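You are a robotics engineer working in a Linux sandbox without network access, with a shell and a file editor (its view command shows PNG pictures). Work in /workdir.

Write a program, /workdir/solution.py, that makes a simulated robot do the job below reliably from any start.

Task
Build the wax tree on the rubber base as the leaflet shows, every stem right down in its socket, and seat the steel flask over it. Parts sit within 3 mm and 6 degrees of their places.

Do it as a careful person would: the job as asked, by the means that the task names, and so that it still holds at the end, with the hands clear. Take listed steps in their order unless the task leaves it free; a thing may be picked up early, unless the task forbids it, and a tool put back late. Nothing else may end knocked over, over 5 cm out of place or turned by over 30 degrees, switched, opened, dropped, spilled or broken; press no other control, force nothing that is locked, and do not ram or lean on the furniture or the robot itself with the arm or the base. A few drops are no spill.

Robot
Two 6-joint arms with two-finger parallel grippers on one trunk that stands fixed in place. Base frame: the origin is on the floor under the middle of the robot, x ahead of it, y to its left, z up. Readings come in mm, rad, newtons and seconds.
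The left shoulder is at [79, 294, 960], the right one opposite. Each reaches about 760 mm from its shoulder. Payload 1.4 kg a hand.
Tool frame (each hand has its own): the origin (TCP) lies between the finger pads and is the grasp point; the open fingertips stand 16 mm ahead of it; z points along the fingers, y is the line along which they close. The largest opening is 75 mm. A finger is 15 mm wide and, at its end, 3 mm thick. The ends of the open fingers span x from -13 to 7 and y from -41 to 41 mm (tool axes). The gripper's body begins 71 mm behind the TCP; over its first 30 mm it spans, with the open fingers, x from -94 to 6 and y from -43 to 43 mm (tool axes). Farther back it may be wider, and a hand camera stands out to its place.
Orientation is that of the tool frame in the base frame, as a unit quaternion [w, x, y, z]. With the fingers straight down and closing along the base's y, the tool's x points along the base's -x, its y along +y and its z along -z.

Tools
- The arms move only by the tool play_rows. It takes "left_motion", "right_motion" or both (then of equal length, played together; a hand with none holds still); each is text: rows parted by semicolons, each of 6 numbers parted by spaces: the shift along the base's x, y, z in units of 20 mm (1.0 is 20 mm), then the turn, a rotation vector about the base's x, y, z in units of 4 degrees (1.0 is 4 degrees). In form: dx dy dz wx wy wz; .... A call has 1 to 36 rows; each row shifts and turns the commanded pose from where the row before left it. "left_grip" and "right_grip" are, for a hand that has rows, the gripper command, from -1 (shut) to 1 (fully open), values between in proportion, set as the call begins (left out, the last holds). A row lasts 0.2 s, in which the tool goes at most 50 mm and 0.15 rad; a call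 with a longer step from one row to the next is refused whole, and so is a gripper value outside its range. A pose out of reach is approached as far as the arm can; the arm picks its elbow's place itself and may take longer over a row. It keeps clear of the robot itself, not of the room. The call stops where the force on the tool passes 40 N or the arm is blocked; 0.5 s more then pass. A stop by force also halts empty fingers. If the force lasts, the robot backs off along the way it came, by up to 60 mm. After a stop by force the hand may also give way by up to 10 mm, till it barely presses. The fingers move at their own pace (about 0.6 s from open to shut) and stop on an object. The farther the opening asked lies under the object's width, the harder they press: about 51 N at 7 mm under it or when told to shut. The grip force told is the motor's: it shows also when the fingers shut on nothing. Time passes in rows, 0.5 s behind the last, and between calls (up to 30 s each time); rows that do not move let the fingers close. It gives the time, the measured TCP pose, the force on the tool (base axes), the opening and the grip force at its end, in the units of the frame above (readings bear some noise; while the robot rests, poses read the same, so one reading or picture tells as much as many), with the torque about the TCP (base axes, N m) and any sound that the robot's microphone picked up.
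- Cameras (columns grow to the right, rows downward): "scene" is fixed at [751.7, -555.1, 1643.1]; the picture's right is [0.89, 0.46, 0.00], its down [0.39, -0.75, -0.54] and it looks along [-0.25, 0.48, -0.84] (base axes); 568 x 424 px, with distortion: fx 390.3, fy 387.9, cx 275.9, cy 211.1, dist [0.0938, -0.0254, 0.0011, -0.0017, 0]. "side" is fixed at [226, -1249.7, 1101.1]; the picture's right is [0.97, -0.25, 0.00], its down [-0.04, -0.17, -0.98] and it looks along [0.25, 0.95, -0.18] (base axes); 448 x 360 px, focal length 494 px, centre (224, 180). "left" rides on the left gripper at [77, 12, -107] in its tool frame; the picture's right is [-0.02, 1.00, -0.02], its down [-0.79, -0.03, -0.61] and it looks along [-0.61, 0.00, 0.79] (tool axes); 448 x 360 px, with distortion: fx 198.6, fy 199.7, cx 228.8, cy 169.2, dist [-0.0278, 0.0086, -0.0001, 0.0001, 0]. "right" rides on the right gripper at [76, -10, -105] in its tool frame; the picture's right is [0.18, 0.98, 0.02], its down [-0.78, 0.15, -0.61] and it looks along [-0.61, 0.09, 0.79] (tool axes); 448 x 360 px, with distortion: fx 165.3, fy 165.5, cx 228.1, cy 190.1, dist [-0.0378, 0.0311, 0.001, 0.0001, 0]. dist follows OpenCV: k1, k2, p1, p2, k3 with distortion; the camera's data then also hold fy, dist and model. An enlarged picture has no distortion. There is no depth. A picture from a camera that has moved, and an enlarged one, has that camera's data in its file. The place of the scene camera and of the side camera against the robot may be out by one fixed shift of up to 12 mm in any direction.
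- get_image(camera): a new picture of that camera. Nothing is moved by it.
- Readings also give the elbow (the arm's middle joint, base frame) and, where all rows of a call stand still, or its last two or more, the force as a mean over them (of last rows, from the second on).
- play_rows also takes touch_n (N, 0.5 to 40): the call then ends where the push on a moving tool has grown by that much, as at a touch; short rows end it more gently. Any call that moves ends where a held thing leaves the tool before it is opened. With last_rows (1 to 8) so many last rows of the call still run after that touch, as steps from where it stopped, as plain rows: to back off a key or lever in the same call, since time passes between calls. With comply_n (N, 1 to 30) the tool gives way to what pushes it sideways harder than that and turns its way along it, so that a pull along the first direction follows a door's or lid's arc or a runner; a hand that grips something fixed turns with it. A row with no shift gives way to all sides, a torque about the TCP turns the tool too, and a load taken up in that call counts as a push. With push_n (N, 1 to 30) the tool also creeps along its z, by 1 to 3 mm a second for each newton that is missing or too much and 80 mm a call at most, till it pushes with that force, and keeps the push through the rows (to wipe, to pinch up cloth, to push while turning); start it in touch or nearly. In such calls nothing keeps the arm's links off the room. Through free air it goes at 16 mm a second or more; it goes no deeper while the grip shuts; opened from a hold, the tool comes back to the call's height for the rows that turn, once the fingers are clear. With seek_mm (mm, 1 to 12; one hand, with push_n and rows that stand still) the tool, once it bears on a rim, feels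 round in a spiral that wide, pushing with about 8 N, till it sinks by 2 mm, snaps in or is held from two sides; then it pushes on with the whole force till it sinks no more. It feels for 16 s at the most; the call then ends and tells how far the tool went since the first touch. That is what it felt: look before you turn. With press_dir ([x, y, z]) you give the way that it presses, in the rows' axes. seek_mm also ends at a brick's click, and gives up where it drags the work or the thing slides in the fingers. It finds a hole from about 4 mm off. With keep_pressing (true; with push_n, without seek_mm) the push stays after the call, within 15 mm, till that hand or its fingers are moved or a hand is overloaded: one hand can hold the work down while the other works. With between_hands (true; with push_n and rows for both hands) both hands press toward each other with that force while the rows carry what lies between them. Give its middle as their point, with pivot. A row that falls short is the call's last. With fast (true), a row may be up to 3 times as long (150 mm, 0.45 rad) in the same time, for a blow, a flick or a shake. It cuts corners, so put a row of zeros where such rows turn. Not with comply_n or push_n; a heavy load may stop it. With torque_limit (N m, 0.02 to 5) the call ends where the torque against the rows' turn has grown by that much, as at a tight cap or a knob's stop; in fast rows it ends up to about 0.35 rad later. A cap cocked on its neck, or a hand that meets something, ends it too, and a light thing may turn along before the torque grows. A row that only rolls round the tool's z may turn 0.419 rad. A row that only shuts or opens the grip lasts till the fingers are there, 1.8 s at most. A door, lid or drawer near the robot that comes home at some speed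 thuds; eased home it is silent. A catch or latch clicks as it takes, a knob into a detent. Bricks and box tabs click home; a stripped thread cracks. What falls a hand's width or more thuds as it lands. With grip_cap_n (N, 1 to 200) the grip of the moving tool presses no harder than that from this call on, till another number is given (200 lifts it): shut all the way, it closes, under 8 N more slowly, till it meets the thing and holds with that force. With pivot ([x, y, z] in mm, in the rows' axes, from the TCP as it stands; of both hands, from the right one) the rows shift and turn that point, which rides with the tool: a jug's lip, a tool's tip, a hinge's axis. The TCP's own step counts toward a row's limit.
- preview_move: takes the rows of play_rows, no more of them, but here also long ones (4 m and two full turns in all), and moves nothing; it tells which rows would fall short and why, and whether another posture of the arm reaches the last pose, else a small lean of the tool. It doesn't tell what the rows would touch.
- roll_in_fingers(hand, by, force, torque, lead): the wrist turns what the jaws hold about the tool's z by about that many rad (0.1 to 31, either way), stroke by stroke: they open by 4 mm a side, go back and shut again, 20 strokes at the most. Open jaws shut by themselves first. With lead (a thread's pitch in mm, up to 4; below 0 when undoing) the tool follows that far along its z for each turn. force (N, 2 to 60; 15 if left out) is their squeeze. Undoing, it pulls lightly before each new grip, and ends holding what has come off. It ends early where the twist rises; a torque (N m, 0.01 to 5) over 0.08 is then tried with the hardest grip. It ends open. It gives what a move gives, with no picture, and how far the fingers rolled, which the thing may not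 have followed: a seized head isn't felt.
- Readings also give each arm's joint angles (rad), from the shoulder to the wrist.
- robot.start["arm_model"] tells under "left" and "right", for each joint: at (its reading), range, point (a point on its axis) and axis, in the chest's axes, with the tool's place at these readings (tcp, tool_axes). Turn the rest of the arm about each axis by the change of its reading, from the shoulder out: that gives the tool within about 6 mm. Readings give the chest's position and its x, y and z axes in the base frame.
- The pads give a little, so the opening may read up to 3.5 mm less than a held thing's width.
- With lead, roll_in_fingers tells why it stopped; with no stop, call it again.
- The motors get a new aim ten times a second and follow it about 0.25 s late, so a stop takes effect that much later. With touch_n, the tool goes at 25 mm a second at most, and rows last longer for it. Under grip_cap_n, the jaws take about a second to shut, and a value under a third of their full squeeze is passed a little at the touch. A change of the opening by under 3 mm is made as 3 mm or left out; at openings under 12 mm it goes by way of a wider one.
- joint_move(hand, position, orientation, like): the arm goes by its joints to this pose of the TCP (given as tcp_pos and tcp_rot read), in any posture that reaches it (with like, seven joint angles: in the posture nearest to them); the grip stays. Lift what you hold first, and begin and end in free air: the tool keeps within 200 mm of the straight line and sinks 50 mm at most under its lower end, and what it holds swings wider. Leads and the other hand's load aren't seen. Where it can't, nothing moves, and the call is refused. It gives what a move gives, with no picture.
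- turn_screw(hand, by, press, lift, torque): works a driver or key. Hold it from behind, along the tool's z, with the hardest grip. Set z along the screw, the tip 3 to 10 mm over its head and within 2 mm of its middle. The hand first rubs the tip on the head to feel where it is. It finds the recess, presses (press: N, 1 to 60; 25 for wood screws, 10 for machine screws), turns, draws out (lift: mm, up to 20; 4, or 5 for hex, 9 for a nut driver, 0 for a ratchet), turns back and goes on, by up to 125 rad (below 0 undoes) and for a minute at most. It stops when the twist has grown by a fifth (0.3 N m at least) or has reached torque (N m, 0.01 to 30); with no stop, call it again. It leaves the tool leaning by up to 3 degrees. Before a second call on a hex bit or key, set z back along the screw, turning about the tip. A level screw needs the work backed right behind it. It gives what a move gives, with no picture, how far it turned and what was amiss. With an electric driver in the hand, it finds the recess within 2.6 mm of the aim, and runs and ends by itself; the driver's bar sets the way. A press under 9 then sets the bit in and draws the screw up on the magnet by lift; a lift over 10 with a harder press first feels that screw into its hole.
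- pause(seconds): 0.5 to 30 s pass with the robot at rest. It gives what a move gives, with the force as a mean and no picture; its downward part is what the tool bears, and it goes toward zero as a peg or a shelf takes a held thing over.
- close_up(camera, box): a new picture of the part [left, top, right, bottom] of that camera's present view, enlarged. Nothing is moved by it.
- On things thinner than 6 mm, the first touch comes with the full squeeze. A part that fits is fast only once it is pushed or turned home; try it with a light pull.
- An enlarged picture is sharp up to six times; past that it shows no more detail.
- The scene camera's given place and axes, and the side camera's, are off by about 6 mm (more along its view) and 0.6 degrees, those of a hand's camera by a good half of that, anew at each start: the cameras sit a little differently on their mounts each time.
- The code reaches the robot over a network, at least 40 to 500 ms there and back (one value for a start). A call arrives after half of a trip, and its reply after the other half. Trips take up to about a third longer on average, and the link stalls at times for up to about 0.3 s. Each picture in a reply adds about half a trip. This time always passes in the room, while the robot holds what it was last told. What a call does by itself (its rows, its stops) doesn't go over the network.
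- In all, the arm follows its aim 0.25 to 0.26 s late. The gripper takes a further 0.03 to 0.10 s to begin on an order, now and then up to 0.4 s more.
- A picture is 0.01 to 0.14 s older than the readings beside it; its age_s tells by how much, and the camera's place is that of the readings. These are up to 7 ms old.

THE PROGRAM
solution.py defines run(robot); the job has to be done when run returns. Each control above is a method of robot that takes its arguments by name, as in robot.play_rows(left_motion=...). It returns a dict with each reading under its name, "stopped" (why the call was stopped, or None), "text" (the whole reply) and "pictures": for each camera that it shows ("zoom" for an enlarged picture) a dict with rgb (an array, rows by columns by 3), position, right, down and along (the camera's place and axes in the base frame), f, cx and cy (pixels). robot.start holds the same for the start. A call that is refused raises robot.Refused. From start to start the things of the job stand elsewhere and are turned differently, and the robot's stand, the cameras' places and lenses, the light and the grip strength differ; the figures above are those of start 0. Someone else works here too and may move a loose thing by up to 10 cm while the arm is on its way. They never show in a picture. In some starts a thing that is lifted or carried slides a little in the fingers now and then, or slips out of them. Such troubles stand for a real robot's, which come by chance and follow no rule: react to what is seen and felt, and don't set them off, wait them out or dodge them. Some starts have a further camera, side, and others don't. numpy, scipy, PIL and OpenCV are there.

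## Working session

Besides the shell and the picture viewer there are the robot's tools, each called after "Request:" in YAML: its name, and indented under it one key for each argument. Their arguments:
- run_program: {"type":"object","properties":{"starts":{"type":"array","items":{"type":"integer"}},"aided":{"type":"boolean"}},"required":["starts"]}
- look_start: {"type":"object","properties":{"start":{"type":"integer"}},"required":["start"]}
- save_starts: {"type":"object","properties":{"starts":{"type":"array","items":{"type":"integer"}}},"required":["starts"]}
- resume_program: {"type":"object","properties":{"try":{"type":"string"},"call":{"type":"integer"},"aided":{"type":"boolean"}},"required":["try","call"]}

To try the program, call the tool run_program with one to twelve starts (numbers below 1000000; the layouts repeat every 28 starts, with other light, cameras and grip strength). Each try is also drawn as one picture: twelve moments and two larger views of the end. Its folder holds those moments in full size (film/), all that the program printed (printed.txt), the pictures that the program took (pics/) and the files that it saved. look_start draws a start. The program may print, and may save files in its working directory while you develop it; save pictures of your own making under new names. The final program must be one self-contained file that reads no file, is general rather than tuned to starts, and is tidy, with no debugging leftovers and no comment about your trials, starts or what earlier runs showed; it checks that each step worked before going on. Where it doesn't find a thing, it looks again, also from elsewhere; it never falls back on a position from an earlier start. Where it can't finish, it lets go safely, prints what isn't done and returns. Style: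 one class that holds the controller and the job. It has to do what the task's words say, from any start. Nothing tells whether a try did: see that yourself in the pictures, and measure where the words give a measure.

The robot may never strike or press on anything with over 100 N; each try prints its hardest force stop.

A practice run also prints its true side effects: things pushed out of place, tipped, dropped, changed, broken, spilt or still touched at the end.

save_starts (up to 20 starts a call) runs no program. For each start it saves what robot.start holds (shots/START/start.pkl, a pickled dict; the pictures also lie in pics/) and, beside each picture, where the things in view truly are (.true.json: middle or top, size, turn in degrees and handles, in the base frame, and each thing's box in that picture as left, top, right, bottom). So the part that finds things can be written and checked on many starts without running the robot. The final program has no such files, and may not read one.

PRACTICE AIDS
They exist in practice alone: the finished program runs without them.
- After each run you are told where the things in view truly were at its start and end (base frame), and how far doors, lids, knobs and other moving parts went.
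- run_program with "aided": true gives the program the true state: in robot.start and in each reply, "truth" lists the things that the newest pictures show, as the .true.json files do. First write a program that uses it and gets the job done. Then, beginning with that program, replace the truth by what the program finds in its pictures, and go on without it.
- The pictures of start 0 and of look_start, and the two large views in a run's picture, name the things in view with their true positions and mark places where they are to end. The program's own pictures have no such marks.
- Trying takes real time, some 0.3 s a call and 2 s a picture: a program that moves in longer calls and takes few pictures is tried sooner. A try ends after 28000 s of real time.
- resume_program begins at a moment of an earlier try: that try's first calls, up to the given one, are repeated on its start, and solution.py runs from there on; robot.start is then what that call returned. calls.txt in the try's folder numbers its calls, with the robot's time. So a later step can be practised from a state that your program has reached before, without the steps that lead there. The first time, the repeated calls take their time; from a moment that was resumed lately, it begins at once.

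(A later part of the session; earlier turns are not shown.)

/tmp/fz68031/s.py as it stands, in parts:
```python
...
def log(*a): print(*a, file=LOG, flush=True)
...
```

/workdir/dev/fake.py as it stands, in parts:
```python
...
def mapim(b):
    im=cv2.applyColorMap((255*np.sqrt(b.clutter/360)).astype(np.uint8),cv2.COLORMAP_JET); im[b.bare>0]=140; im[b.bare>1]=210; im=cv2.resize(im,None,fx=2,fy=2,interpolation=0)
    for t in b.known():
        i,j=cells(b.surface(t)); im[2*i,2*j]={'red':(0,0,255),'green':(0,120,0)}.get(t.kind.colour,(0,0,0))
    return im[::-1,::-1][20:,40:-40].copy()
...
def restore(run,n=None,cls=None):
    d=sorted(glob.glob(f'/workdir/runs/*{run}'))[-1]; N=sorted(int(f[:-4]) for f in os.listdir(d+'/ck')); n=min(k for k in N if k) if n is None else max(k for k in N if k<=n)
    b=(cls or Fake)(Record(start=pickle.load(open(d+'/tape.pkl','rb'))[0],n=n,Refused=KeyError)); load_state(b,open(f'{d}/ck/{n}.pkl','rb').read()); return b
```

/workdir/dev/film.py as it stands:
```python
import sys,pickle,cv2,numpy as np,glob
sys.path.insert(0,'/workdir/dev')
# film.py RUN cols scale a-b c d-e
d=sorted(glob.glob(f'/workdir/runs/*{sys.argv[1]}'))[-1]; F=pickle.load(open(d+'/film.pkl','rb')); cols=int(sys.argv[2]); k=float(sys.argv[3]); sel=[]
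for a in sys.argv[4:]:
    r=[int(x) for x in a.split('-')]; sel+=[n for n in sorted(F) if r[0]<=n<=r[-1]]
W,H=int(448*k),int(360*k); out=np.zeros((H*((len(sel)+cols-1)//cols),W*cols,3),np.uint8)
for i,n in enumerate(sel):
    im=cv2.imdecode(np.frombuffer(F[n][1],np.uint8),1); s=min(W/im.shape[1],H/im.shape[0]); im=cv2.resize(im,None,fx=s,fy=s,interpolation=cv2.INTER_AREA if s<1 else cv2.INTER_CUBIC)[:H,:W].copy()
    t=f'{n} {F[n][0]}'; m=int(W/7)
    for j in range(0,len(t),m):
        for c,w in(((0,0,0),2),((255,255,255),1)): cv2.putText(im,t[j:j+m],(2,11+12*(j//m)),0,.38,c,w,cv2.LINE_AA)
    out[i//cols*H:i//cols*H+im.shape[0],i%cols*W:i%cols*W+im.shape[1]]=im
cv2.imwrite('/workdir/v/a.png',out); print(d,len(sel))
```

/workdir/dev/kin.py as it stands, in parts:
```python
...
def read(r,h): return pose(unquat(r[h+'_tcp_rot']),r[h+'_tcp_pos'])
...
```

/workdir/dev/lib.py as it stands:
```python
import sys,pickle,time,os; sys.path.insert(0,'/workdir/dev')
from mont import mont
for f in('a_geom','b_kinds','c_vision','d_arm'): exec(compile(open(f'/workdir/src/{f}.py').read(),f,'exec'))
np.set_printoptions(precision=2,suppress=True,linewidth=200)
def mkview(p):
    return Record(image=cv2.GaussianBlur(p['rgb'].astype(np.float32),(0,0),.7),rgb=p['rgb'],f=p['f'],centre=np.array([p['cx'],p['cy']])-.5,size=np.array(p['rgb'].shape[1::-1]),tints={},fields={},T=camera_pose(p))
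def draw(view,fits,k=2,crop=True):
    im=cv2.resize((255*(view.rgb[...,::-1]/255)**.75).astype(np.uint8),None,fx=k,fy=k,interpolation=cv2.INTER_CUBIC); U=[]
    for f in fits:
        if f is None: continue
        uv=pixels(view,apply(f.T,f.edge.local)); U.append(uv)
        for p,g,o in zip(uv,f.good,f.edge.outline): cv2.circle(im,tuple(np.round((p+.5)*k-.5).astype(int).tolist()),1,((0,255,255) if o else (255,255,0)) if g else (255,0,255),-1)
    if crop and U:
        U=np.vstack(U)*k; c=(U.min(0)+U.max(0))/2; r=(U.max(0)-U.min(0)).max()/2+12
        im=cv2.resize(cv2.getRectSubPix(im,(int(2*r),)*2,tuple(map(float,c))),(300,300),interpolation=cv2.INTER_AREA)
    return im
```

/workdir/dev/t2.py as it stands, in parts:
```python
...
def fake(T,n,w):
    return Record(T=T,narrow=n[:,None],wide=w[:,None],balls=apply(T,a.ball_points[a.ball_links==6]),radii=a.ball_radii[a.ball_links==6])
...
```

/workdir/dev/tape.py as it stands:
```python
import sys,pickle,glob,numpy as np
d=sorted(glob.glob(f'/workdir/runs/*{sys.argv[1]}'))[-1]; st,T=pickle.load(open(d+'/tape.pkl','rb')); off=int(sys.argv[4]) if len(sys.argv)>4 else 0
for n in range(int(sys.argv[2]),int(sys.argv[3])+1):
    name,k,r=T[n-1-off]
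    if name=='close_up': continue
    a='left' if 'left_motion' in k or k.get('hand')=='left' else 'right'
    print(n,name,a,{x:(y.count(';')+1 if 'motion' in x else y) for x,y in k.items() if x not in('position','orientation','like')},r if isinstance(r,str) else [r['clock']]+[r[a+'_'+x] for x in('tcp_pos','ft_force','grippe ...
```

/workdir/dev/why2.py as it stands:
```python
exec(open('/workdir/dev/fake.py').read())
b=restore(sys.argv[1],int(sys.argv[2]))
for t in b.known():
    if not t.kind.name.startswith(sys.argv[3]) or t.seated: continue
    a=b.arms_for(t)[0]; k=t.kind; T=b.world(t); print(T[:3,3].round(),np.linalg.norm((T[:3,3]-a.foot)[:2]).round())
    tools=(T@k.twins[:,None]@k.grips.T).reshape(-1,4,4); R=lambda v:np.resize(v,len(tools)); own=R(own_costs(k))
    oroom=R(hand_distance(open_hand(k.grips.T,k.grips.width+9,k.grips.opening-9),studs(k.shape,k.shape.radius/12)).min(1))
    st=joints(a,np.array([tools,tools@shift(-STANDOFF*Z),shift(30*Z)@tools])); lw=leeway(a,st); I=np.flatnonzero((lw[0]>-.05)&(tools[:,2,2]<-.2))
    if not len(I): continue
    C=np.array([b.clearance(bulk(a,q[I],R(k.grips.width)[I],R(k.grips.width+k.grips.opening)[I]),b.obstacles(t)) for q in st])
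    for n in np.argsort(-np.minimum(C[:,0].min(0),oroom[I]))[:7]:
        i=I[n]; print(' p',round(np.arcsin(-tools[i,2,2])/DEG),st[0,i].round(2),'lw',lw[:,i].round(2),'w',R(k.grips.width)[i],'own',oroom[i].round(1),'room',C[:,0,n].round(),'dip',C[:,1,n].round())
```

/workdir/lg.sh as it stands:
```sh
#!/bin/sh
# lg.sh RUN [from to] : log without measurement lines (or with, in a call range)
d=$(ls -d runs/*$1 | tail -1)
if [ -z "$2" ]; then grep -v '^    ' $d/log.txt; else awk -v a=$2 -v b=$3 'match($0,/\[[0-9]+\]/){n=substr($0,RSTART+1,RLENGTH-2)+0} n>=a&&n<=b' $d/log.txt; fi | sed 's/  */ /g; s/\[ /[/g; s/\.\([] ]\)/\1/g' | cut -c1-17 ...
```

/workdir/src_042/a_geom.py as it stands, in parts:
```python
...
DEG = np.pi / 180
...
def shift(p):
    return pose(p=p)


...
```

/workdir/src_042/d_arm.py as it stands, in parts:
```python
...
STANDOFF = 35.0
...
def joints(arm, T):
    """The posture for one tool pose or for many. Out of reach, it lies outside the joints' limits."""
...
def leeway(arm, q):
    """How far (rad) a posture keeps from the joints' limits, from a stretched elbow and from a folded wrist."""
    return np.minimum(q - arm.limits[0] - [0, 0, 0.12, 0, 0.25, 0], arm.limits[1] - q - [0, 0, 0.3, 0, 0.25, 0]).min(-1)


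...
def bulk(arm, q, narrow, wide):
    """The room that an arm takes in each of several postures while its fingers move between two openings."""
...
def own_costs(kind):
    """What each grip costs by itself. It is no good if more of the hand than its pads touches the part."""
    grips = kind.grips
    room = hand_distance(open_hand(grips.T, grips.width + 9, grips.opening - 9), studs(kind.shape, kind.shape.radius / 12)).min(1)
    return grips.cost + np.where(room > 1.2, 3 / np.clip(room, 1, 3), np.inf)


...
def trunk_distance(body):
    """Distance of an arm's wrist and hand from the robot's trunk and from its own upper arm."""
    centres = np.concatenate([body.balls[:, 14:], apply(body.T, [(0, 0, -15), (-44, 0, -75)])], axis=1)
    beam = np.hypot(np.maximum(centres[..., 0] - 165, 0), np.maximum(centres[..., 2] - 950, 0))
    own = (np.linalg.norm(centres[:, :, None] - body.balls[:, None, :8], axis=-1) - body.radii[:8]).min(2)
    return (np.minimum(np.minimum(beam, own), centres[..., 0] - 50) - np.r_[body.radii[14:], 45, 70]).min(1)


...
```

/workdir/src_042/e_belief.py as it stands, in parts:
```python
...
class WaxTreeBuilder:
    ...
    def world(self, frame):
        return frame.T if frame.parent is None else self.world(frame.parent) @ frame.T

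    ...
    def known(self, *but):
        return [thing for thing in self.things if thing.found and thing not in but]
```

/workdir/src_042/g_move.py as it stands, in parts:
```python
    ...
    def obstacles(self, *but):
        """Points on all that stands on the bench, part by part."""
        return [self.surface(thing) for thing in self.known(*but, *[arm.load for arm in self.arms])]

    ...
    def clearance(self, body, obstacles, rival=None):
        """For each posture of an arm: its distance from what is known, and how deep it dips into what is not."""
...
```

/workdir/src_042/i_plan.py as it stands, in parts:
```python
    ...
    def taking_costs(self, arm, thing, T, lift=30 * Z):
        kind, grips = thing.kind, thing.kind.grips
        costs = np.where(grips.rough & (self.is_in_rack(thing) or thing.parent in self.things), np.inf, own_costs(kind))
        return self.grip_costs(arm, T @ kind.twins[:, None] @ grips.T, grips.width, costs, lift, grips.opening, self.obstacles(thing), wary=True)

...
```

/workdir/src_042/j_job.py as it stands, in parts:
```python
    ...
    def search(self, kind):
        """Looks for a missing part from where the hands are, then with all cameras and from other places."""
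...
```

View /workdir/runs/042_start84/film.png

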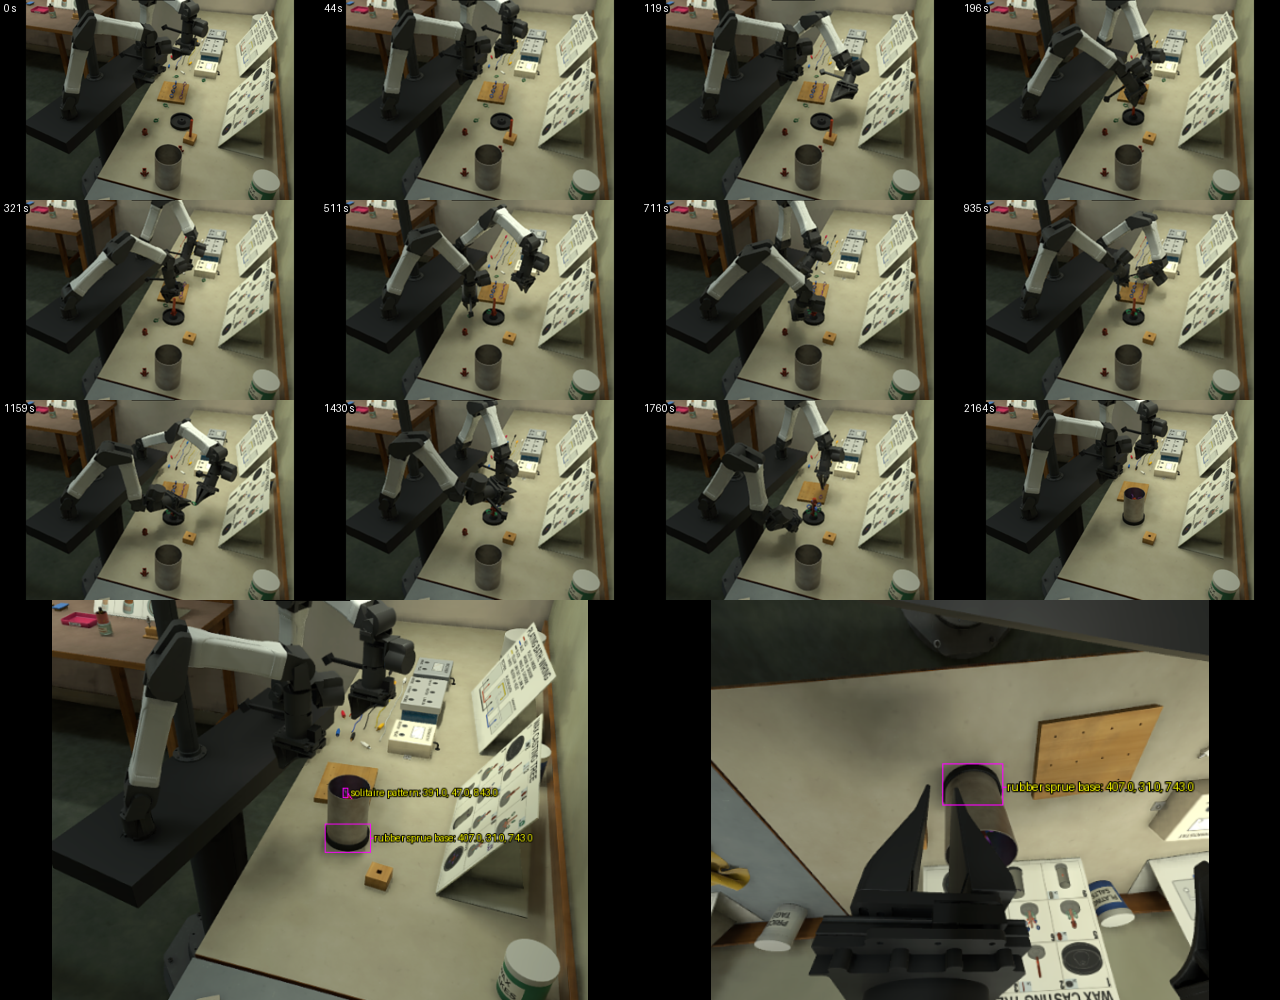

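```bash
cd /workdir && ./lg.sh 042_start84 480 690 | grep -v "^ *\[\?[0-9]* *\(left\|right\|scene\)" | grep -v "bearings\|^ ck\|arrival" | cut -c1-130 | head -150
```

```text
 [480] left hub q0.97 n396 s0/0 m1 [0.1 0.3 0 0.7 0.1 -0.6]
 [480] left signet - NO 
 [481] right hub q0.94 n301 s0/0 m1 [0.5 0.3 -0.9 0.1 -0.1 -0.2]
 [481] right signet q0.87 n55 s0/0 m1 [0.9 1.1 1.1 0.3 0.5 0.2]
 fit [481] [-0.4 -0.3 0.2] [0.5 1.1 0.7] F [3 -2 1] lag [-1.7 0 -1.4]
 [485] left hub q0.97 n402 s0/0 m0 [0.9 0.2 0.8 -0.2 0.1 -0.3]
 [485] left signet q0.48 n19 s0/0 m1 NO [-0.5 -0.2 0.3 -1.3 -0.5 2.8]
 [486] right hub q0.93 n314 s0/0 m1 [0.2 0.1 -0.9 -0.2 -0.1 -0.1]
 [486] right signet q0.77 n218 s2/2 m3 [-2.6 -1.2 -1.8 -0.4 -6.5 0.2]
 fit [486] [0.3 -0.3 -0.2] [0.3 -5.5 0.8] F [-0 1 -2] lag [0.7 -0.3 1.8]
costs [1000] [1000]
 END -60.6 60.3 60.3 -60.6
INSPECT signet ring
 [491] left signet q0.92 n283 s33/33 m2 [5.8 2.9 0.3 0.1 -0.5 1 ]
 [492] left wide b q0.98 n112 s0/0 m2 [0.4 0.2 -0.4 0.4 -0 -0.5]
 [493] left solita q0.93 n249 s0/0 m0 [-0 -0.2 0.7 -0.1 -0.2 0 ]
 [494] left signet q0.92 n282 s31/31 m0 [0.3 -0.9 0.1 0 -0 0.2]
TROUBLE [495] no hand could take the signet ring
costs [1000] [1000]
DRAW signet ring [236 386 735] left 0.0 [-0.9 -0.3 -0.3 3.5 -11.7 7.7] pitch 37 [21 -21 0]
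 turn 3.54 0 3.54 1.73
 [502] left signet q0.90 n261 s40/40 m4 [4.1 -1.2 1.4 -0.9 -0.5 0.3]
 [503] right signet q0.78 n82 s19/19 m1 [1 5.4 8.2 -0.6 -0.5 -0.1]
 dock [503] 0 [-0.5 -5.2 -36.2] [0 1 -0] F [-2 0 1]
 [505] left signet q0.92 n305 s38/38 m4 [4 -2.1 1.3 -0.2 -0.3 0.2]
 [506] right signet q0.82 n79 s19/19 m1 [1.7 -0.6 0.1 0.3 -0.1 -0.2]
 dock [506] 9 [-0.6 -1.3 -0.9] [0 -0 -0] F [-1 -0 0]
 [508] left signet q0.88 n221 s38/38 m6* [3.1 -1.6 1 -1.1 1.5 -4.8]
 [509] right signet q0.88 n65 s20/20 m0 [-0.4 0.3 -0.1 -0 -0 0 ]
 dock [509] 0 [1.4 -1.4 -1 ] [-5 -2 0] F [-1 0 2]
 drawn [0.5 -0.2 -0.1] [-2 0 1]
SEARCH signet ring
 [512] left wide b q0.91 n248 s0/0 m2 [-0.8 0.2 -0.6 -0.1 0.1 -0.8]
 [515] left finger q0.94 n245 s33/33 m1 [-0.2 -1.3 -0.2 -0.1 -0.1 -0.5]
 [515] identify left signet ring [239 382 735] 0.94 True
TROUBLE [515] the signet ring did not follow the fingers
costs [1000] [1000]
INSPECT signet ring
 [519] left signet q0.95 n377 s39/39 m2 [-1.2 -0.4 6.7 -0.7 0.1 0 ]
 [520] left base q0.95 n524 s0/0 m6 [0.2 -0.9 3.9 -0.2 0.8 0.2]
 [521] left signet q0.95 n378 s37/37 m0 [0 -0.1 -0 0 -0 0.2]
 [522] left solita q0.92 n233 s0/0 m3 [0.5 1.3 1 -0.6 0.3 0.1]
 [523] left wide b q0.93 n97 s0/0 m5 [-2 0.1 3.1 -0.2 0 -0.5]
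 [524] left solita q0.83 n173 s0/0 m1 [-0.7 0.2 0.7 -0.2 -0 0.1]
TROUBLE [525] no hand could take the signet ring
costs [1000] [1000]
DRAW signet ring [238 384 736] left 0.0 [-1 -0.2 -0.1 3.5 -11.7 7.7] pitch 36 [-29 8 0]
 turn 3.85 0 3.85 1.71
 [534] left signet q0.93 n278 s34/34 m2 [4.6 -0.2 -2.8 0.3 0.1 0.5]
 [535] right signet q0.86 n148 s22/22 m1 [3 2 2.7 -0.2 -0.2 0.2]
 dock [535] 0 [-0.6 0.8 -36.6] [0 -1 -0] F [-2 -1 1]
 [537] left signet q0.92 n334 s34/34 m1 [1.2 -1.3 0.6 0.1 -0.5 -0 ]
 [538] right signet q0.88 n140 s22/22 m1 [2.7 -1.4 0.5 0.1 -0.1 -0 ]
 dock [538] 9 [-1.2 -1.2 -1 ] [0 0 -0] F [-1 1 1]
 [540] left signet q0.86 n199 s35/35 m17* [1.1 -0.4 0.5 0.6 0.9 -10 ]
 [541] right signet q0.86 n66 s23/23 m1 [-3.1 1.2 -0.6 0.3 -0.2 0.1]
 dock [541] 0 [1 -1.2 -2.2] [-10 -3 -2] F [-1 0 2]
 drawn [-2.8 0 1.5] [1 -1 -1]
SEARCH signet ring
 [546] left finger q0.92 n290 s26/26 m0 [-0.1 -0.4 -0.1 -0.1 0 0.1]
 [546] identify left signet ring [236 390 736] 0.92 True
TROUBLE [546] the signet ring did not follow the fingers
costs [1000] [1000]
INSPECT signet ring
 [551] left signet q0.86 n383 s34/34 m2 [-1 -0.5 -0.8 -0.7 -0.3 0.1]
 [552] left signet q0.86 n378 s34/34 m1 [-0 -1.8 -1.3 -0.1 0 0 ]
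 [553] left solita q0.94 n372 s0/0 m2 [0.6 1.9 -1 -0.1 0.2 -0 ]
 [554] left wide b q0.99 n203 s0/0 m1 [-0 -0.5 -0.3 -0 0.1 -0.4]
 [555] left solita q0.91 n281 s0/0 m1 [-1 0.4 0.7 -0.1 -0.1 -0.1]
 [556] left wide b q0.88 n195 s0/0 m1 [-1 -0.7 -1 -0.5 0.1 0.1]
TROUBLE [557] no hand could take the signet ring
costs [1000] [1000]
DRAW signet ring [238 381 736] left 0.0 [-1 -0.2 -0.1 3.5 -11.7 7.7] pitch 36 [-29 8 0]
 turn 3.83 0 3.83 1.64
 [563] left signet q0.94 n282 s32/32 m1 [0.6 -0.6 -0.6 0.3 -0.5 -0.4]
 [564] right signet q0.82 n115 s19/19 m2 [6.6 1.1 -6.3 0.5 0.6 0.5]
 dock [564] 0 [-0.3 -1.1 -36.2] [-0 -0 -1] F [-0 0 -0]
 [566] left signet q0.88 n325 s35/35 m1 [0.6 -1.4 1.1 -0.2 -0.2 -0.2]
 [567] right signet q0.95 n111 s19/19 m2 [3.3 -1.5 0.9 0.3 0 -0.1]
 dock [567] 9 [-1.4 0.5 0.1] [-0 0 0] F [-1 -0 2]
 [569] left signet q0.83 n169 s34/34 m48* [0.4 2.7 -0.2 -3.5 1.9 -15.5]
 [570] right signet q0.81 n58 s17/17 m9 [-0.2 1.6 -1 0.2 -0.1 0 ]
 dock [570] 0 [1 -3.2 -2.4] [-16 -2 2] F [-2 1 2]
 [572] left signet q0.89 n334 s34/34 m44* [-3.4 -2.7 -1.7 4.5 -4.4 14.6]
 [573] right signet q0.91 n120 s20/20 m4 [0.4 -1.4 -1.5 0.2 0.2 -0.4]
 dock [573] 9 [-4.1 0.8 7.3] [15 4 -4] F [-2 1 2]
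 [575] left signet q0.86 n309 s34/34 m4 [2.8 -2 0.5 -0.4 -0.2 0.6]
 [576] right signet q0.87 n112 s20/20 m1 [4 -1.4 0.9 0.1 -0 -0 ]
 dock [576] 9 [-1.9 -1 -2.3] [0 0 0] F [-1 0 0]
 [578] left signet q0.89 n222 s33/33 m9* [3.3 -1.9 1.6 2 2.4 -6 ]
 [579] right signet q0.88 n84 s19/19 m0 [2.7 -0.4 0.8 0 -0 0.1]
 dock [579] 0 [-0.8 -1.7 -1.6] [-5 -4 -1] F [-1 -0 1]
 drawn [-2.2 0.3 1.6] [1 -1 -1]
SEARCH signet ring
 [584] left finger q0.90 n278 s25/25 m0 [-0 -0.4 -0.1 0.1 0 -0.1]
 [584] identify left signet ring [237 383 737] 0.9 True
TROUBLE [584] the signet ring did not follow the fingers
costs [1000] [1000]
INSPECT signet ring
 [590] left signet q0.93 n321 s33/33 m2 [-1.5 0.8 3.9 -1.2 -0.3 0.1]
 [591] left signet q0.93 n318 s31/31 m0 [-0.2 -0.6 -0.3 -0.1 -0 0.1]
 [592] left solita q0.95 n240 s0/0 m1 [2.1 0.1 0.7 -0.1 -0.2 -0.1]
 [593] left wide b q0.98 n92 s0/0 m1 [-1.1 0.3 1.3 -0.1 -0.1 -0.4]
 [594] left solita q0.88 n171 s0/0 m0 [0.3 -0.1 -0.2 -0.2 -0 -0.1]
 [595] left wide b q0.89 n134 s0/0 m2 [-1 -1.2 -1 -0.3 0.2 0.2]
TROUBLE [596] no hand could take the signet ring
costs [1000] [1000]
DRAW signet ring [236 378 737] left 0.0 [-0.7 -0.4 -0.5 3.5 -11.7 7.7] pitch 39 [-29 -8 0]
 turn 3.33 23 3.4 1.71
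 [604] left signet q0.91 n288 s32/32 m1 [2.2 -0 -3.9 0.9 0 -0.1]
 [605] right signet q0.76 n113 s7/7 m2 [0.6 -4.4 6.2 -0.8 -0.5 -0.4]
 dock [605] 0 [-0.5 0.7 -33.8] [-0 -1 -1] F [-2 0 1]
 [607] left signet q0.91 n318 s39/39 m2 [2.3 -1 0 -0.1 -0.4 -0.3]
 [608] right signet q0.96 n121 s7/7 m1 [2 -0.6 -0.5 0.3 -0.1 -0 ]
 dock [608] 9 [-0.3 -0.9 -0.6] [-0 0 -0] F [-1 -0 0]
 [610] left signet q0.87 n246 s38/38 m13 [1.8 -1.8 -0.5 0.6 -0.6 -1.7]
 [611] right signet q0.89 n90 s7/7 m1 [4.3 -1 -1.3 0 0.3 -0.1]
 dock [611] 0 [-0.4 -0.6 1.2] [-1 -0 -2] F [-2 -0 2]
 drawn [-1.7 -1.1 -0.5] [0 -0 -0]
SEARCH signet ring
 [616] left finger q0.93 n256 s30/30 m0 [-0.1 -0.8 -0.1 -0.5 -0.1 0.4]
 [616] identify left signet ring [236 378 737] 0.93 True
TROUBLE [616] the signet ring did not follow the fingers
costs [54] [54]
PICK signet ring [235 377 737] left 6.4 [-0 -1 0 5 10.2 14.5] pitch 59
 turn 3.69 0 3.69 1.71
 [622] left signet q0.92 n363 s43/43 m2 [-0.8 0.3 3.4 -0.3 0.4 -0.7]
 [623] right signet q0.86 n116 s4/4 m0 [1.3 -0.6 -0.8 0 0.1 -0.2]
 dock [623] 0 [0.3 3.8 -33.3] [-0 -1 0] F [0 1 2]
 [625] left signet q0.92 n375 s48/48 m2 [1.8 -1.1 1.2 -0 0.5 0.1]
 [626] right signet q0.81 n99 s6/7 m0 [1.7 -0.4 -0.6 0.1 -0 -0 ]
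 dock [626] 9.0 [-0.8 1.7 0 ] [0 0 0] F [0 -1 1]
 [628] left signet q0.76 n311 s48/48 m40 [2.6 -1.6 0.2 0.4 0.7 -2.7]
 [629] right signet q0.76 n84 s4/5 m3 [2.7 -0.2 -0.9 0 -0.1 -0.1]
 dock [629] 0 [-1.5 2.4 1.3] [1 -2 1] F [-0 -0 1]
[630] !! ["left joints allow a turn about the tool's z of: [4.189, -0.175]", 'stops so far: 1, the hardest at 56 N', 'stopped in r
TROUBLE [631] the left arm was stopped: stopped in row 1 (left hand): the force on the tool passed its limit at 56 N (the readings
costs [57] [57]
PICK signet ring [235 376 738] left 6.4 [0 -1 -0 5 10.2 14.5] pitch 61
 turn 3.84 23 3.87 1.68
 [643] left signet q0.84 n301 s36/36 m5 [0.6 0.9 -3.6 0.8 -2.5 0.8]
 [644] right signet q0.92 n154 s19/19 m3 [1.2 0.2 -9.1 1.3 -0.5 0.5]
 dock [644] 0 [-1 0.5 -34.5] [-1 0 -3] F [0 1 1]
 [646] left signet q0.90 n360 s46/46 m6 [1.5 -1 -0 -0.8 -0.9 0.8]
 [647] right signet q0.88 n133 s20/20 m1 [1.5 -1.3 0.3 -0.1 -0.3 0.2]
 dock [647] 9.0 [1.5 1.5 0.3] [-1 1 1] F [0 1 1]
 [649] left signet q0.86 n341 s47/47 m1 [1.3 -0.9 0.1 -0.2 -0.2 0.3]
 [650] right signet q0.93 n137 s20/20 m1 [3.7 -2.8 0.4 -0.1 -0.2 0.1]
 dock [650] 0 [0.8 1.7 -0.8] [-1 1 1] F [-0 -0 1]
[651] !! ["left joints allow a turn about the tool's z of: [1.571, -0.175]", 'stops so far: 2, the hardest at 67 N', 'stopped in r
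```

```bash
cd /workdir && grep '!!' runs/042_start84/log.txt | cut -c1-900; ./lg.sh 042_start84 651 690 | grep -v "^ \[" | head -30; python3 dev/tape.py 042_start84 627 631 | cut -c1-600; python3 dev/film.py 042_start84 4 0.6 508-509 569-570 628-629 649-650
```

```text
[630] !! ["left joints allow a turn about the tool's z of: [4.189, -0.175]", 'stops so far: 1, the hardest at 56 N', 'stopped in row 1 (left hand): the force on the tool passed its limit at 56 N (the readings are from after the stop); the commanded pose is now the measured one']
[651] !! ["left joints allow a turn about the tool's z of: [1.571, -0.175]", 'stops so far: 2, the hardest at 67 N', 'stopped in row 1 (left hand): the force on the tool passed its limit at 67 N (the readings are from after the stop); the commanded pose is now the measured one']
[651] !! ["left joints allow a turn about the tool's z of: [1.571, -0.175]", 'stops so far: 2, the hardest at 67 N', 'stopped in row 1 (left hand): the force on the tool 
TROUBLE [652] the left arm was stopped: stopped in row 1 (left hand): the force on the tool passed its limit at 67 N (the readings are from after the stop); the commanded
 ck [652]
costs [64] [64]
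PICK signet ring [234 377 737] left 6.4 [0 -1 -0 5 10.2 14.5] pitch 60
 turn 3.64 0 3.64 1.79
 dock [659] 0 [-0.5 3.8 -34.5] [-1 0 0] F [-1 1 1]
 dock [662] 9.0 [-0.7 0.8 0.8] [0 -0 0] F [-0 -0 1]
 dock [665] 0 [0.2 1.2 -1.6] [3 -7 1] F [-0 -2 3]
 closed 5.2 21.5
 in hand [1.6 -0.1 -1.6 -1 -9.5 0.1]
 ck [669]
 direct inf passing 27.9 relay inf
PASS 24.1 18 [512 38 880] 3.0 [1 -0 0.3 20.8 -0 16.2]
 dock [679] 0 [-4.3 -8.9 -39.6] [-1 0 -1] F [-1 -0 0]
 dock [682] 0.0 [0 2.8 -0.7] [-0 -0 1] F [-1 -0 1]
 dock [685] 0.0 [-0.9 0 0 ] [-0 -0 0] F [-1 -0 1]
 closed 1.8 21.8
627 play_rows left {'left_motion': 6} [1050.5, [259.4, 378.2, 754.2], [-0.3, -0.2, 1.3], 17.0, 0.1]
630 play_rows left {'left_motion': 5, 'left_grip': -1.0, 'grip_cap_n': 20} [1052.2, [259.5, 378.3, 754.9], [0.5, 0.3, 0.8], 8.5, 0.1]
631 joint_move left {'hand': 'left'} [1053.1, [259.3, 378.4, 755.0], [-0.7, -0.5, -0.6], 8.5, 0.0]
/workdir/runs/042_start84 8
```

View /workdir/v/a.png

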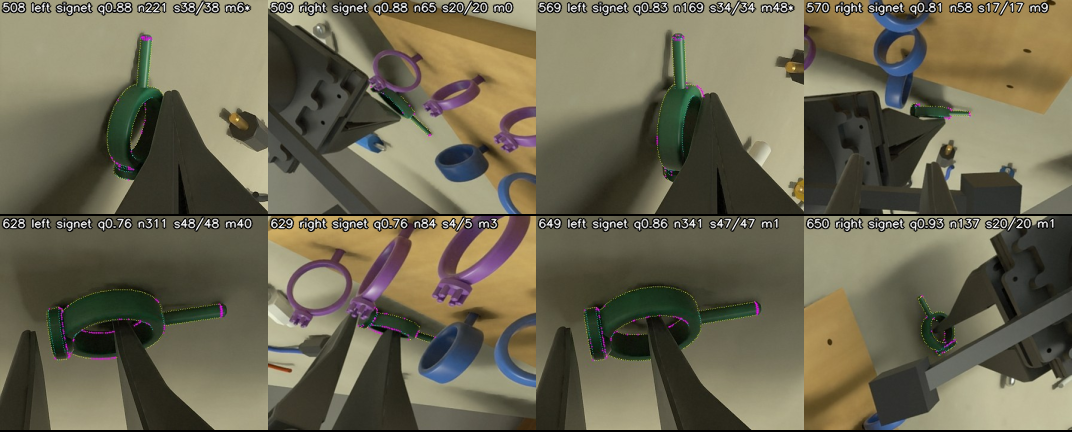

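```bash
cd /workdir && export OMP_NUM_THREADS=1 OPENBLAS_NUM_THREADS=1; python3 dev/why2.py 042_start84 525 signet; cat dev/why3.py; echo; grep -l "force on the tool passed" runs/0[3-4]*/log.txt; python3 - <<'EOF'
import glob,re,collections
C=collections.defaultdict(list)
for f in sorted(glob.glob('/workdir/runs/0[34]*/log.txt')):
    L=[l for l in open(f) if not l.startswith('    ')]
    cur=None
    for l in L:
        if l.startswith('PICK') and ('ring' in l or 'band' in l or 'solit' in l):
            m=re.search(r'\] (left|right) ([\d.]+)',l); z=float(re.findall(r'-?\d+',l)[2]); cur=(l.split()[1],m.group(2))
        elif l.startswith('DRAW'): cur=('draw',re.search(r'0.0 \[(.*?)\]',l).group(1).split()[-3:].__repr__())
        elif l.startswith('TROUBLE') and cur: C[cur].append(f.split('/')[-2]+' '+l[8:50].strip()); cur=None
        elif l.startswith('  ck') and cur: C[cur].append('ok'); cur=None
for k,v in sorted(C.items()): print(k,v.count('ok'),len(v),[x for x in v if x!='ok'][:6] if len(v)<40 else '')
EOF
```

```text
[243. 387. 737.] 202.0
 p 76 [ 0.59 -1.06  2.11  0.74 -0.1  -0.31] lw [0.39 0.45 0.41] w 3.0 own 1.2 room [1. 6. 1.] dip [ 0. 36.  0.]
 p 74 [ 0.44 -1.39  2.49  0.24  0.14 -0.77] lw [0.02 0.03 0.05] w 4.449999999999999 own 1.1 room [ 5. 13. 18.] dip [0. 0. 0.]
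 p 84 [ 0.68 -1.2   2.26  0.55 -0.09 -0.54] lw [0.25 0.28 0.27] w 4.449999999999999 own 0.5 room [ 5. 10. 11.] dip [0. 0. 0.]
 p 79 [ 0.12 -1.21  2.32  0.47  0.2   0.98] lw [0.19 0.22 0.21] w 6.449999999999999 own 0.4 room [ 6. 13. 12.] dip [0. 0. 0.]
 p 84 [ 0.61 -1.18  2.22  0.57 -0.1  -0.6 ] lw [0.29 0.32 0.31] w 4.449999999999999 own 0.3 room [ 6. 28. 29.] dip [0. 0. 0.]
 p 84 [ 0.6  -1.32  2.41  0.38  0.   -0.62] lw [0.09 0.12 0.13] w 4.449999999999999 own 0.3 room [5. 2. 5.] dip [0. 0. 0.]
 p 84 [ 0.54 -1.3   2.36  0.4   0.01 -0.69] lw [0.14 0.16 0.17] w 4.449999999999999 own 0.3 room [ 6. 20. 23.] dip [0. 0. 0.]
exec(open('/workdir/dev/fake.py').read())
b=restore(sys.argv[1],int(sys.argv[2]))
for s in b.open_seats():
  k=s.kind; T=b.world(s); print('seat',T[:3,3].round(),T[:3,2].round(2))
  for a in b.arms:
    tools=(T@k.twins[:,None]@k.grips.T).reshape(-1,4,4); R=lambda v:np.resize(v,len(tools)); own=R(own_costs(k))
    st=joints(a,np.array([tools,tools@shift(-STANDOFF*Z),shift((s.clear+22)*T[:3,2])@tools])); lw=leeway(a,st); I=np.flatnonzero((lw.min(0)>.02)&~R(k.grips.rough)&np.isfinite(own))
    print(' ',a.name,len(I),'best cost',(b.fitting_costs(a,s).ravel()+own).min().round(1))
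    if not len(I): continue
    B=[bulk(a,q[I],R(k.grips.width)[I],R(k.grips.width)[I]+OPEN_TO_LEAVE) for q in st]
    C=np.array([b.clearance(x,b.obstacles()) for x in B]); C0=np.array([b.clearance(x,[])[0] for x in B]); tr=np.array([trunk_distance(x) for x in B])
    for n in np.argsort(-C[:,0].min(0))[:2]:
        i=I[n]; w=C[:,0,n].argmin(); o=min(b.known(),key=lambda t:b.clearance(B[w],[b.surface(t)])[0][n])
        print('    p',round(np.arcsin(-tools[i,2,2])/DEG),st[0,i].round(2),'lw',lw[:,i].round(2),'room',C[:,0,n].round(),'bare',C0[:,n].round(),'trunk',tr[:,n].round(),'dip',C[:,1,n].round(),o.kind.name)

runs/033_start12/log.txt
runs/034_start46/log.txt
runs/037_start58/log.txt
runs/042_start84/log.txt
('draw', "['1.6', '0.5', '20.6']") 0 1 ['034_start46 [530] the signet ring lies otherwise than']
('draw', "['14.5', '6.9', '10.7']") 0 1 ['037_start47 [766] no hand could take the signet ring']
('draw', "['14.6', '-7.', '10.9']") 0 3 ['035_start47 [737] the signet ring is not where it was', '035_start47 [761] the left arm does not reach that far', '037_start47 [452] the signet ring is not where it was']
('draw', "['14.7', '-7.', '11.']") 0 1 ['037_start58 [482] the left arm does not reach that far']
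('draw', "['15.7', '7.6', '12.2']") 0 1 ['037_start47 [492] no hand could take the signet ring']
('draw', "['2.5', '-0.3', '25.6']") 0 1 ['033_start12 the left hand does not get round the signe']
('draw', "['2.6', '1.5', '17.']") 0 1 ['033_start18 the signet ring lies otherwise than it see']
('draw', "['2.7', '1.8', '21.5']") 0 2 ['033_start12 the left hand does not get round the signe', '033_start12 the left arm was stopped: stopped in row 4']
('draw', "['2.7', '2.6', '17.4']") 0 1 ['033_start18 the signet ring lies otherwise than it see']
('draw', "['3.2', '-1.3', '17.']") 1 2 ['034_start46 [522] the left arm was stopped: stopped in']
('draw', "['3.5', '-11.7', '7.7']") 0 4 ['042_start84 [515] the signet ring did not follow the f', '042_start84 [546] the signet ring did not follow the f', '042_start84 [584] the signet ring did not follow the f', '042_start84 [616] the signet ring did not follow the f']
('draw', "['3.6', '-12.9', '8.6']") 0 1 ['037_start47 [726] no hand could take the signet ring']
('draw', "['3.7', '-13.6', '9.1']") 1 3 ['037_start47 [670] no hand could take the signet ring', '037_start47 [698] no hand could take the signet ring']
('draw', "['3.7', '-13.7', '9.2']") 1 1 []
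('draw', "['8.9', '-11.', '8.4']") 1 1 []
('draw', "['8.9', '-11.2', '8.6']") 0 1 ['037_start74 [573] no hand could take the signet ring']
('draw', "['9.', '11.2', '8.6']") 0 1 ['037_start58 [529] no hand could take the signet ring']
('draw', "['9.', '11.3', '8.6']") 1 2 ['037_start47 [590] no hand could take the signet ring']
('draw', "['9.8', '-12.7', '9.8']") 2 2 []
('signet', '10.8') 4 4 []
('signet', '3.0') 218 240 
('signet', '4.4') 22 31 ['035_start51 [365] the signet ring is not where it was', '035_start55 [428] the left hand does not get round the', '035_start55 [442] the left hand does not get round the', '035_start55 [473] the left arm does not reach that far', '035_start55 [493] the left hand does not get round the', '037_start47 [779] the left hand does not get round the']
('signet', '6.1') 1 1 []
('signet', '6.4') 3 5 ['042_start84 [631] the left arm was stopped: stopped in', '042_start84 [652] the left arm was stopped: stopped in']
('solitaire', '3.0') 1 1 []
('solitaire', '3.4') 0 3 ['030_start37 [929] the solitaire is not where it was', '035_start45 [1200] the left hand does not get round th', '035_start45 [1232] the solitaire is not where it was']
('solitaire', '4.0') 1 3 ['038_start61 [1193] the left hand does not get round th', '038_start61 [1237] the left hand does not get round th']
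('solitaire', '6.7') 131 136 
('wide', '3.0') 11 16 ['035_start33 [988] the wide band lies otherwise than it', '035_start33 [1057] the wide band lies otherwise than i', '035_start47 [1088] the wide band lies otherwise than i', '035_start48 [1318] the wide band is not where it was', '037_start74 [915] the left hand did not get hold of th']
('wide', '7.9') 171 183 
```

```bash
cd /workdir && export OMP_NUM_THREADS=1 OPENBLAS_NUM_THREADS=1; cat > dev/why4.py <<'EOF'
exec(open('/workdir/dev/fake.py').read())
b=restore(sys.argv[1],int(sys.argv[2]))
cv2.imwrite('/workdir/v/a.png',mapim(b))
for t in b.known():
    if not t.kind.name.startswith(sys.argv[3]) or t.seated: continue
    k=t.kind; T=b.world(t)
    for a in b.arms:
        print(a.name,T[:3,3].round(),'stem dir',-T[:3,2].round(2),np.linalg.norm((T[:3,3]-a.foot)[:2]).round(), 'taking',b.taking_costs(a,t,T).min())
        tools=(T@k.twins[:,None]@k.grips.T).reshape(-1,4,4); R=lambda v:np.resize(v,len(tools)); own=R(own_costs(k))
        st=joints(a,np.array([tools,tools@shift(-STANDOFF*Z),shift(30*Z)@tools])); lw=leeway(a,st); I=np.flatnonzero(np.isfinite(own)&(tools[:,2,2]<-.2)&(lw[0]>-.3))
        if not len(I): continue
        B=[bulk(a,q[I],R(k.grips.width)[I],R(k.grips.width+k.grips.opening)[I]) for q in st]
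        C=np.array([b.clearance(x,b.obstacles(t)) for x in B]); C0=np.array([b.clearance(x,[])[0] for x in B]); tr=np.array([trunk_distance(x) for x in B])
        for n in np.argsort(-np.minimum(C[:,0].min(0),100*lw[:,I].min(0)))[:int(sys.argv[4])]:
            i=I[n]; print(' p',round(np.arcsin(-tools[i,2,2])/DEG),st[0,i].round(2),'lw',lw[:,i].round(2),'w',R(k.grips.width)[i].round(1),'own',own[i].round(1),'room',C[:,0,n].round(),'bare',C0[:,n].round(),'trunk',tr[:,n].round(),'dip',C[:,1,n].round())
EOF
python3 dev/why4.py 042_start84 525 signet 14
```

```text
left [243. 387. 737.] stem dir [-0.76 -0.64 -0.11] 202.0 taking inf
 p 69 [ 0.35 -1.34  2.42  0.52  0.36 -1.95] lw [0.09 0.03 0.09] w 6.4 own 4.5 room [-1.  3. -1.] bare [-1.  3. -1.] trunk [-1.  3. -1.] dip [0. 0. 0.]
 p 69 [ 0.35 -1.34  2.42  0.52  0.36 -1.95] lw [0.09 0.03 0.09] w 6.4 own 4.6 room [-1.  3. -1.] bare [-1.  3. -1.] trunk [-1.  3. -1.] dip [0. 0. 0.]
 p 76 [ 0.51 -1.05  2.08  0.77 -0.05 -0.19] lw [0.42 0.48 0.44] w 3.0 own 1.4 room [-5.  2. -5.] bare [-5.  2. -5.] trunk [-5.  2. -5.] dip [0. 2. 0.]
 p 41 [-0.16 -0.74  1.94  1.18  0.34  1.96] lw [0.11 0.14 0.11] w 3.0 own 2.0 room [-5.  0. 13.] bare [-5. 18. 18.] trunk [18. 40. 18.] dip [0. 0. 0.]
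 p 40 [-0.3  -0.76  2.09  1.    0.49  1.89] lw [0.19 0.24 0.19] w 3.0 own 2.0 room [-5. -2. -4.] bare [-5. 11. -4.] trunk [-4. 11. -4.] dip [5. 0. 0.]
 p 38 [-0.02 -0.67  1.78  1.36  0.21  2.03] lw [0.05 0.06 0.05] w 3.0 own 2.7 room [-6.  5. 18.] bare [-6. 16. 24.] trunk [37. 63. 37.] dip [0. 0. 0.]
 p 36 [-0.17 -0.82  2.03  0.89  0.81 -1.03] lw [0.47 0.55 0.46] w 3.0 own 2.8 room [-6. -1. -4.] bare [-6.  4. -4.] trunk [-4.  4. -4.] dip [2. 0. 0.]
 p 65 [ 0.31 -1.44  2.6   0.08  0.31 -0.87] lw [-0.1  -0.09 -0.06] w 4.4 own 2.5 room [ 4.  5. 12.] bare [ 4.  5. 12.] trunk [12.  5. 12.] dip [0. 0. 0.]
 p 65 [ 0.35 -1.46  2.63  0.14  0.35 -1.1 ] lw [-0.12 -0.1  -0.08] w 4.4 own 6.5 room [ -9. -13.  -9.] bare [ -9. -13.  -9.] trunk [ -9. -13.  -9.] dip [0. 0. 0.]
 p 86 [ 0.55 -1.21  2.28  0.55 -0.05 -0.36] lw [0.22 0.26 0.25] w 3.0 own 1.1 room [-14. -14. -14.] bare [-14. -14. -14.] trunk [-14. -14. -14.] dip [0. 0. 0.]
 p 65 [ 0.38 -1.47  2.67  0.03  0.29 -0.81] lw [-0.16 -0.15 -0.12] w 4.4 own 2.5 room [ -5. -12.  -5.] bare [ -5. -12.  -5.] trunk [ -5. -12.  -5.] dip [0. 0. 0.]
 p 46 [-0.01 -1.34  2.67  0.09  0.76 -1.47] lw [-0.16 -0.1  -0.13] w 4.4 own 6.7 room [-12. -16. -12.] bare [-12. -16. -12.] trunk [-12. -16. -12.] dip [0. 0. 0.]
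 p 36 [-0.17 -1.2   2.61  0.2   0.95 -1.72] lw [-0.1  -0.01 -0.09] w 4.4 own 8.2 room [-13. -17. -13.] bare [-13. -17. -13.] trunk [-13. -17. -13.] dip [4. 0. 0.]
 p 36 [-0.19 -1.18  2.6   0.21  0.95 -1.74] lw [-0.09 -0.01 -0.08] w 4.4 own 7.5 room [-13. -17. -13.] bare [-13. -17. -13.] trunk [-13. -17. -13.] dip [6. 0. 0.]
right [243. 387. 737.] stem dir [-0.76 -0.64 -0.11] 711.0 taking inf
 p 35 [ 1.33 -0.02  0.19  0.45 -0.12  0.01] lw [0.02 0.54 0.07] w 4.4 own 4.2 room [-11. -16.  -5.] bare [-11. -16.  -5.] trunk [ -5. -16.  -5.] dip [8. 0. 0.]
 p 35 [ 1.33 -0.06  0.26  0.4  -0.12  0.01] lw [0.1  0.57 0.14] w 4.4 own 3.4 room [-12. -17.  -6.] bare [-12. -17.  -6.] trunk [ -6. -17.  -6.] dip [9. 0. 0.]
 p 36 [ 1.31 -0.05  0.24  0.44  0.09 -0.17] lw [0.07 0.55 0.11] w 4.4 own 7.5 room [-13. -17. -13.] bare [-13. -17. -13.] trunk [-13. -17. -13.] dip [24.  0.  0.]
 p 30 [ 1.2  -0.12  0.58  0.11  0.32  0.87] lw [0.42 0.74 0.47] w 3.0 own 2.0 room [-18. -18. -18.] bare [-18. -18. -18.] trunk [-18. -18. -18.] dip [9. 0. 0.]
 p 44 [ 1.27  0.06 -0.02  0.73  0.05  0.7 ] lw [-0.18  0.44 -0.18] w 3.0 own 2.0 room [-18. -18. -18.] bare [-18. -18. -18.] trunk [-18. -18. -18.] dip [0. 0. 0.]
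 p 22 [ 1.26 -0.21  0.89 -0.3   0.06  0.93] lw [0.7  0.84 0.78] w 3.0 own 2.0 room [-23. -18. -18.] bare [-23. -18. -18.] trunk [-18. -18. -18.] dip [30. 14.  0.]
 p 32 [ 1.33 -0.23  0.72  0.08 -0.17  0.73] lw [0.55 0.84 0.58] w 3.0 own 2.0 room [-18. -25. -18.] bare [-18. -25. -18.] trunk [-18. -25. -18.] dip [13.  0.  0.]
 p 36 [ 1.31 -0.01  0.15  0.49  0.09 -0.17] lw [-0.02  0.53  0.03] w 4.4 own 8.2 room [-26. -17. -13.] bare [-26. -17. -13.] trunk [-13. -17. -13.] dip [46.  0. 16.]
 p 36 [ 1.25 -0.21  0.79  0.15  0.48 -2.3 ] lw [-0.25 -0.28 -0.25] w 3.0 own 2.0 room [-26. -18. -26.] bare [-26. -18. -26.] trunk [-26. -18. -26.] dip [15.  0.  0.]
 p 18 [ 1.1   0.31 -0.13  0.28  0.8   1.03] lw [-0.29  0.17 -0.24] w 3.0 own 2.6 room [-26. -20. -14.] bare [-26. -20.   1.] trunk [ 4. 24.  7.] dip [26. 20.  0.]
 p 35 [ 1.36  0.07 -0.    0.54 -0.14  0.03] lw [-0.16  0.51 -0.03] w 4.4 own 4.2 room [-22. -32. -22.] bare [-22. -32. -22.] trunk [-22. -32. -22.] dip [9. 0. 0.]
 p 35 [ 1.36 -0.01  0.18  0.45 -0.14  0.03] lw [0.02 0.54 0.07] w 4.4 own 3.6 room [-22. -33. -22.] bare [-22. -33. -22.] trunk [-22. -33. -22.] dip [10.  0.  0.]
 p 20 [ 1.14  0.02  0.46  0.2   0.98 -2.27] lw [-0.23 -0.29 -0.23] w 3.0 own 2.0 room [-34. -25.  -4.] bare [-34. -25.  -4.] trunk [ 8. 28.  8.] dip [34. 25.  4.]
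 p 14 [ 1.15  0.02  0.58 -0.32  0.53  1.14] lw [0.42 0.63 0.52] w 3.0 own 2.0 room [-36. -27. -18.] bare [-36. -27. -18.] trunk [-18. -18. -18.] dip [36. 41.  6.]
```

View /workdir/v/a.png

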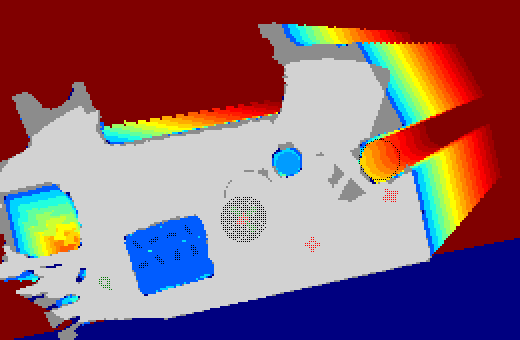

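```bash
cd /workdir; export OMP_NUM_THREADS=1 OPENBLAS_NUM_THREADS=1; cat dev/tape.py; python3 - <<'EOF'
import cv2,json,numpy as np
ims=[]
for n in ('side','scene'):
    im=cv2.imread(f'/workdir/start0/pics/000_{n}.png'); j=json.load(open(f'/workdir/start0/pics/000_{n}.json')); 
    im=cv2.resize(im,None,fx=2,fy=2,interpolation=cv2.INTER_CUBIC)
    R=np.array([j['right'],j['down'],j['along']]); p=np.array(j['position'])
    def P(X):
        c=R@(np.array(X)-p); u=c[:2]/c[2]; d=j.get('dist',[0]*5); r=u@u; u=u*(1+d[0]*r+d[1]*r*r)
        return tuple(int(v) for v in 2*(u*[j['f'],j.get('fy',j['f'])]+[j['cx'],j['cy']]))
    for z,col in ((950,(0,0,255)),(900,(0,255,0)),(850,(255,255,0))):
        cv2.line(im,P((165,-420,z)),P((165,420,z)),col,1); cv2.line(im,P((165,-420,z)),P((0,-420,z)),col,1)
    ims.append(cv2.convertScaleAbs(im[150:700,:520],alpha=1.8))
cv2.imwrite('/workdir/v/a.png',np.hstack(ims))
EOF
```

```text
import sys,pickle,glob,numpy as np
d=sorted(glob.glob(f'/workdir/runs/*{sys.argv[1]}'))[-1]; st,T=pickle.load(open(d+'/tape.pkl','rb')); off=int(sys.argv[4]) if len(sys.argv)>4 else 0
for n in range(int(sys.argv[2]),int(sys.argv[3])+1):
    name,k,r=T[n-1-off]
    if name=='close_up': continue
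    a='left' if 'left_motion' in k or k.get('hand')=='left' else 'right'
    print(n,name,a,{x:(y.count(';')+1 if 'motion' in x else y) for x,y in k.items() if x not in('position','orientation','like')},r if isinstance(r,str) else [r['clock']]+[r[a+'_'+x] for x in('tcp_pos','ft_force','gripper_width','gripper_force')])
```

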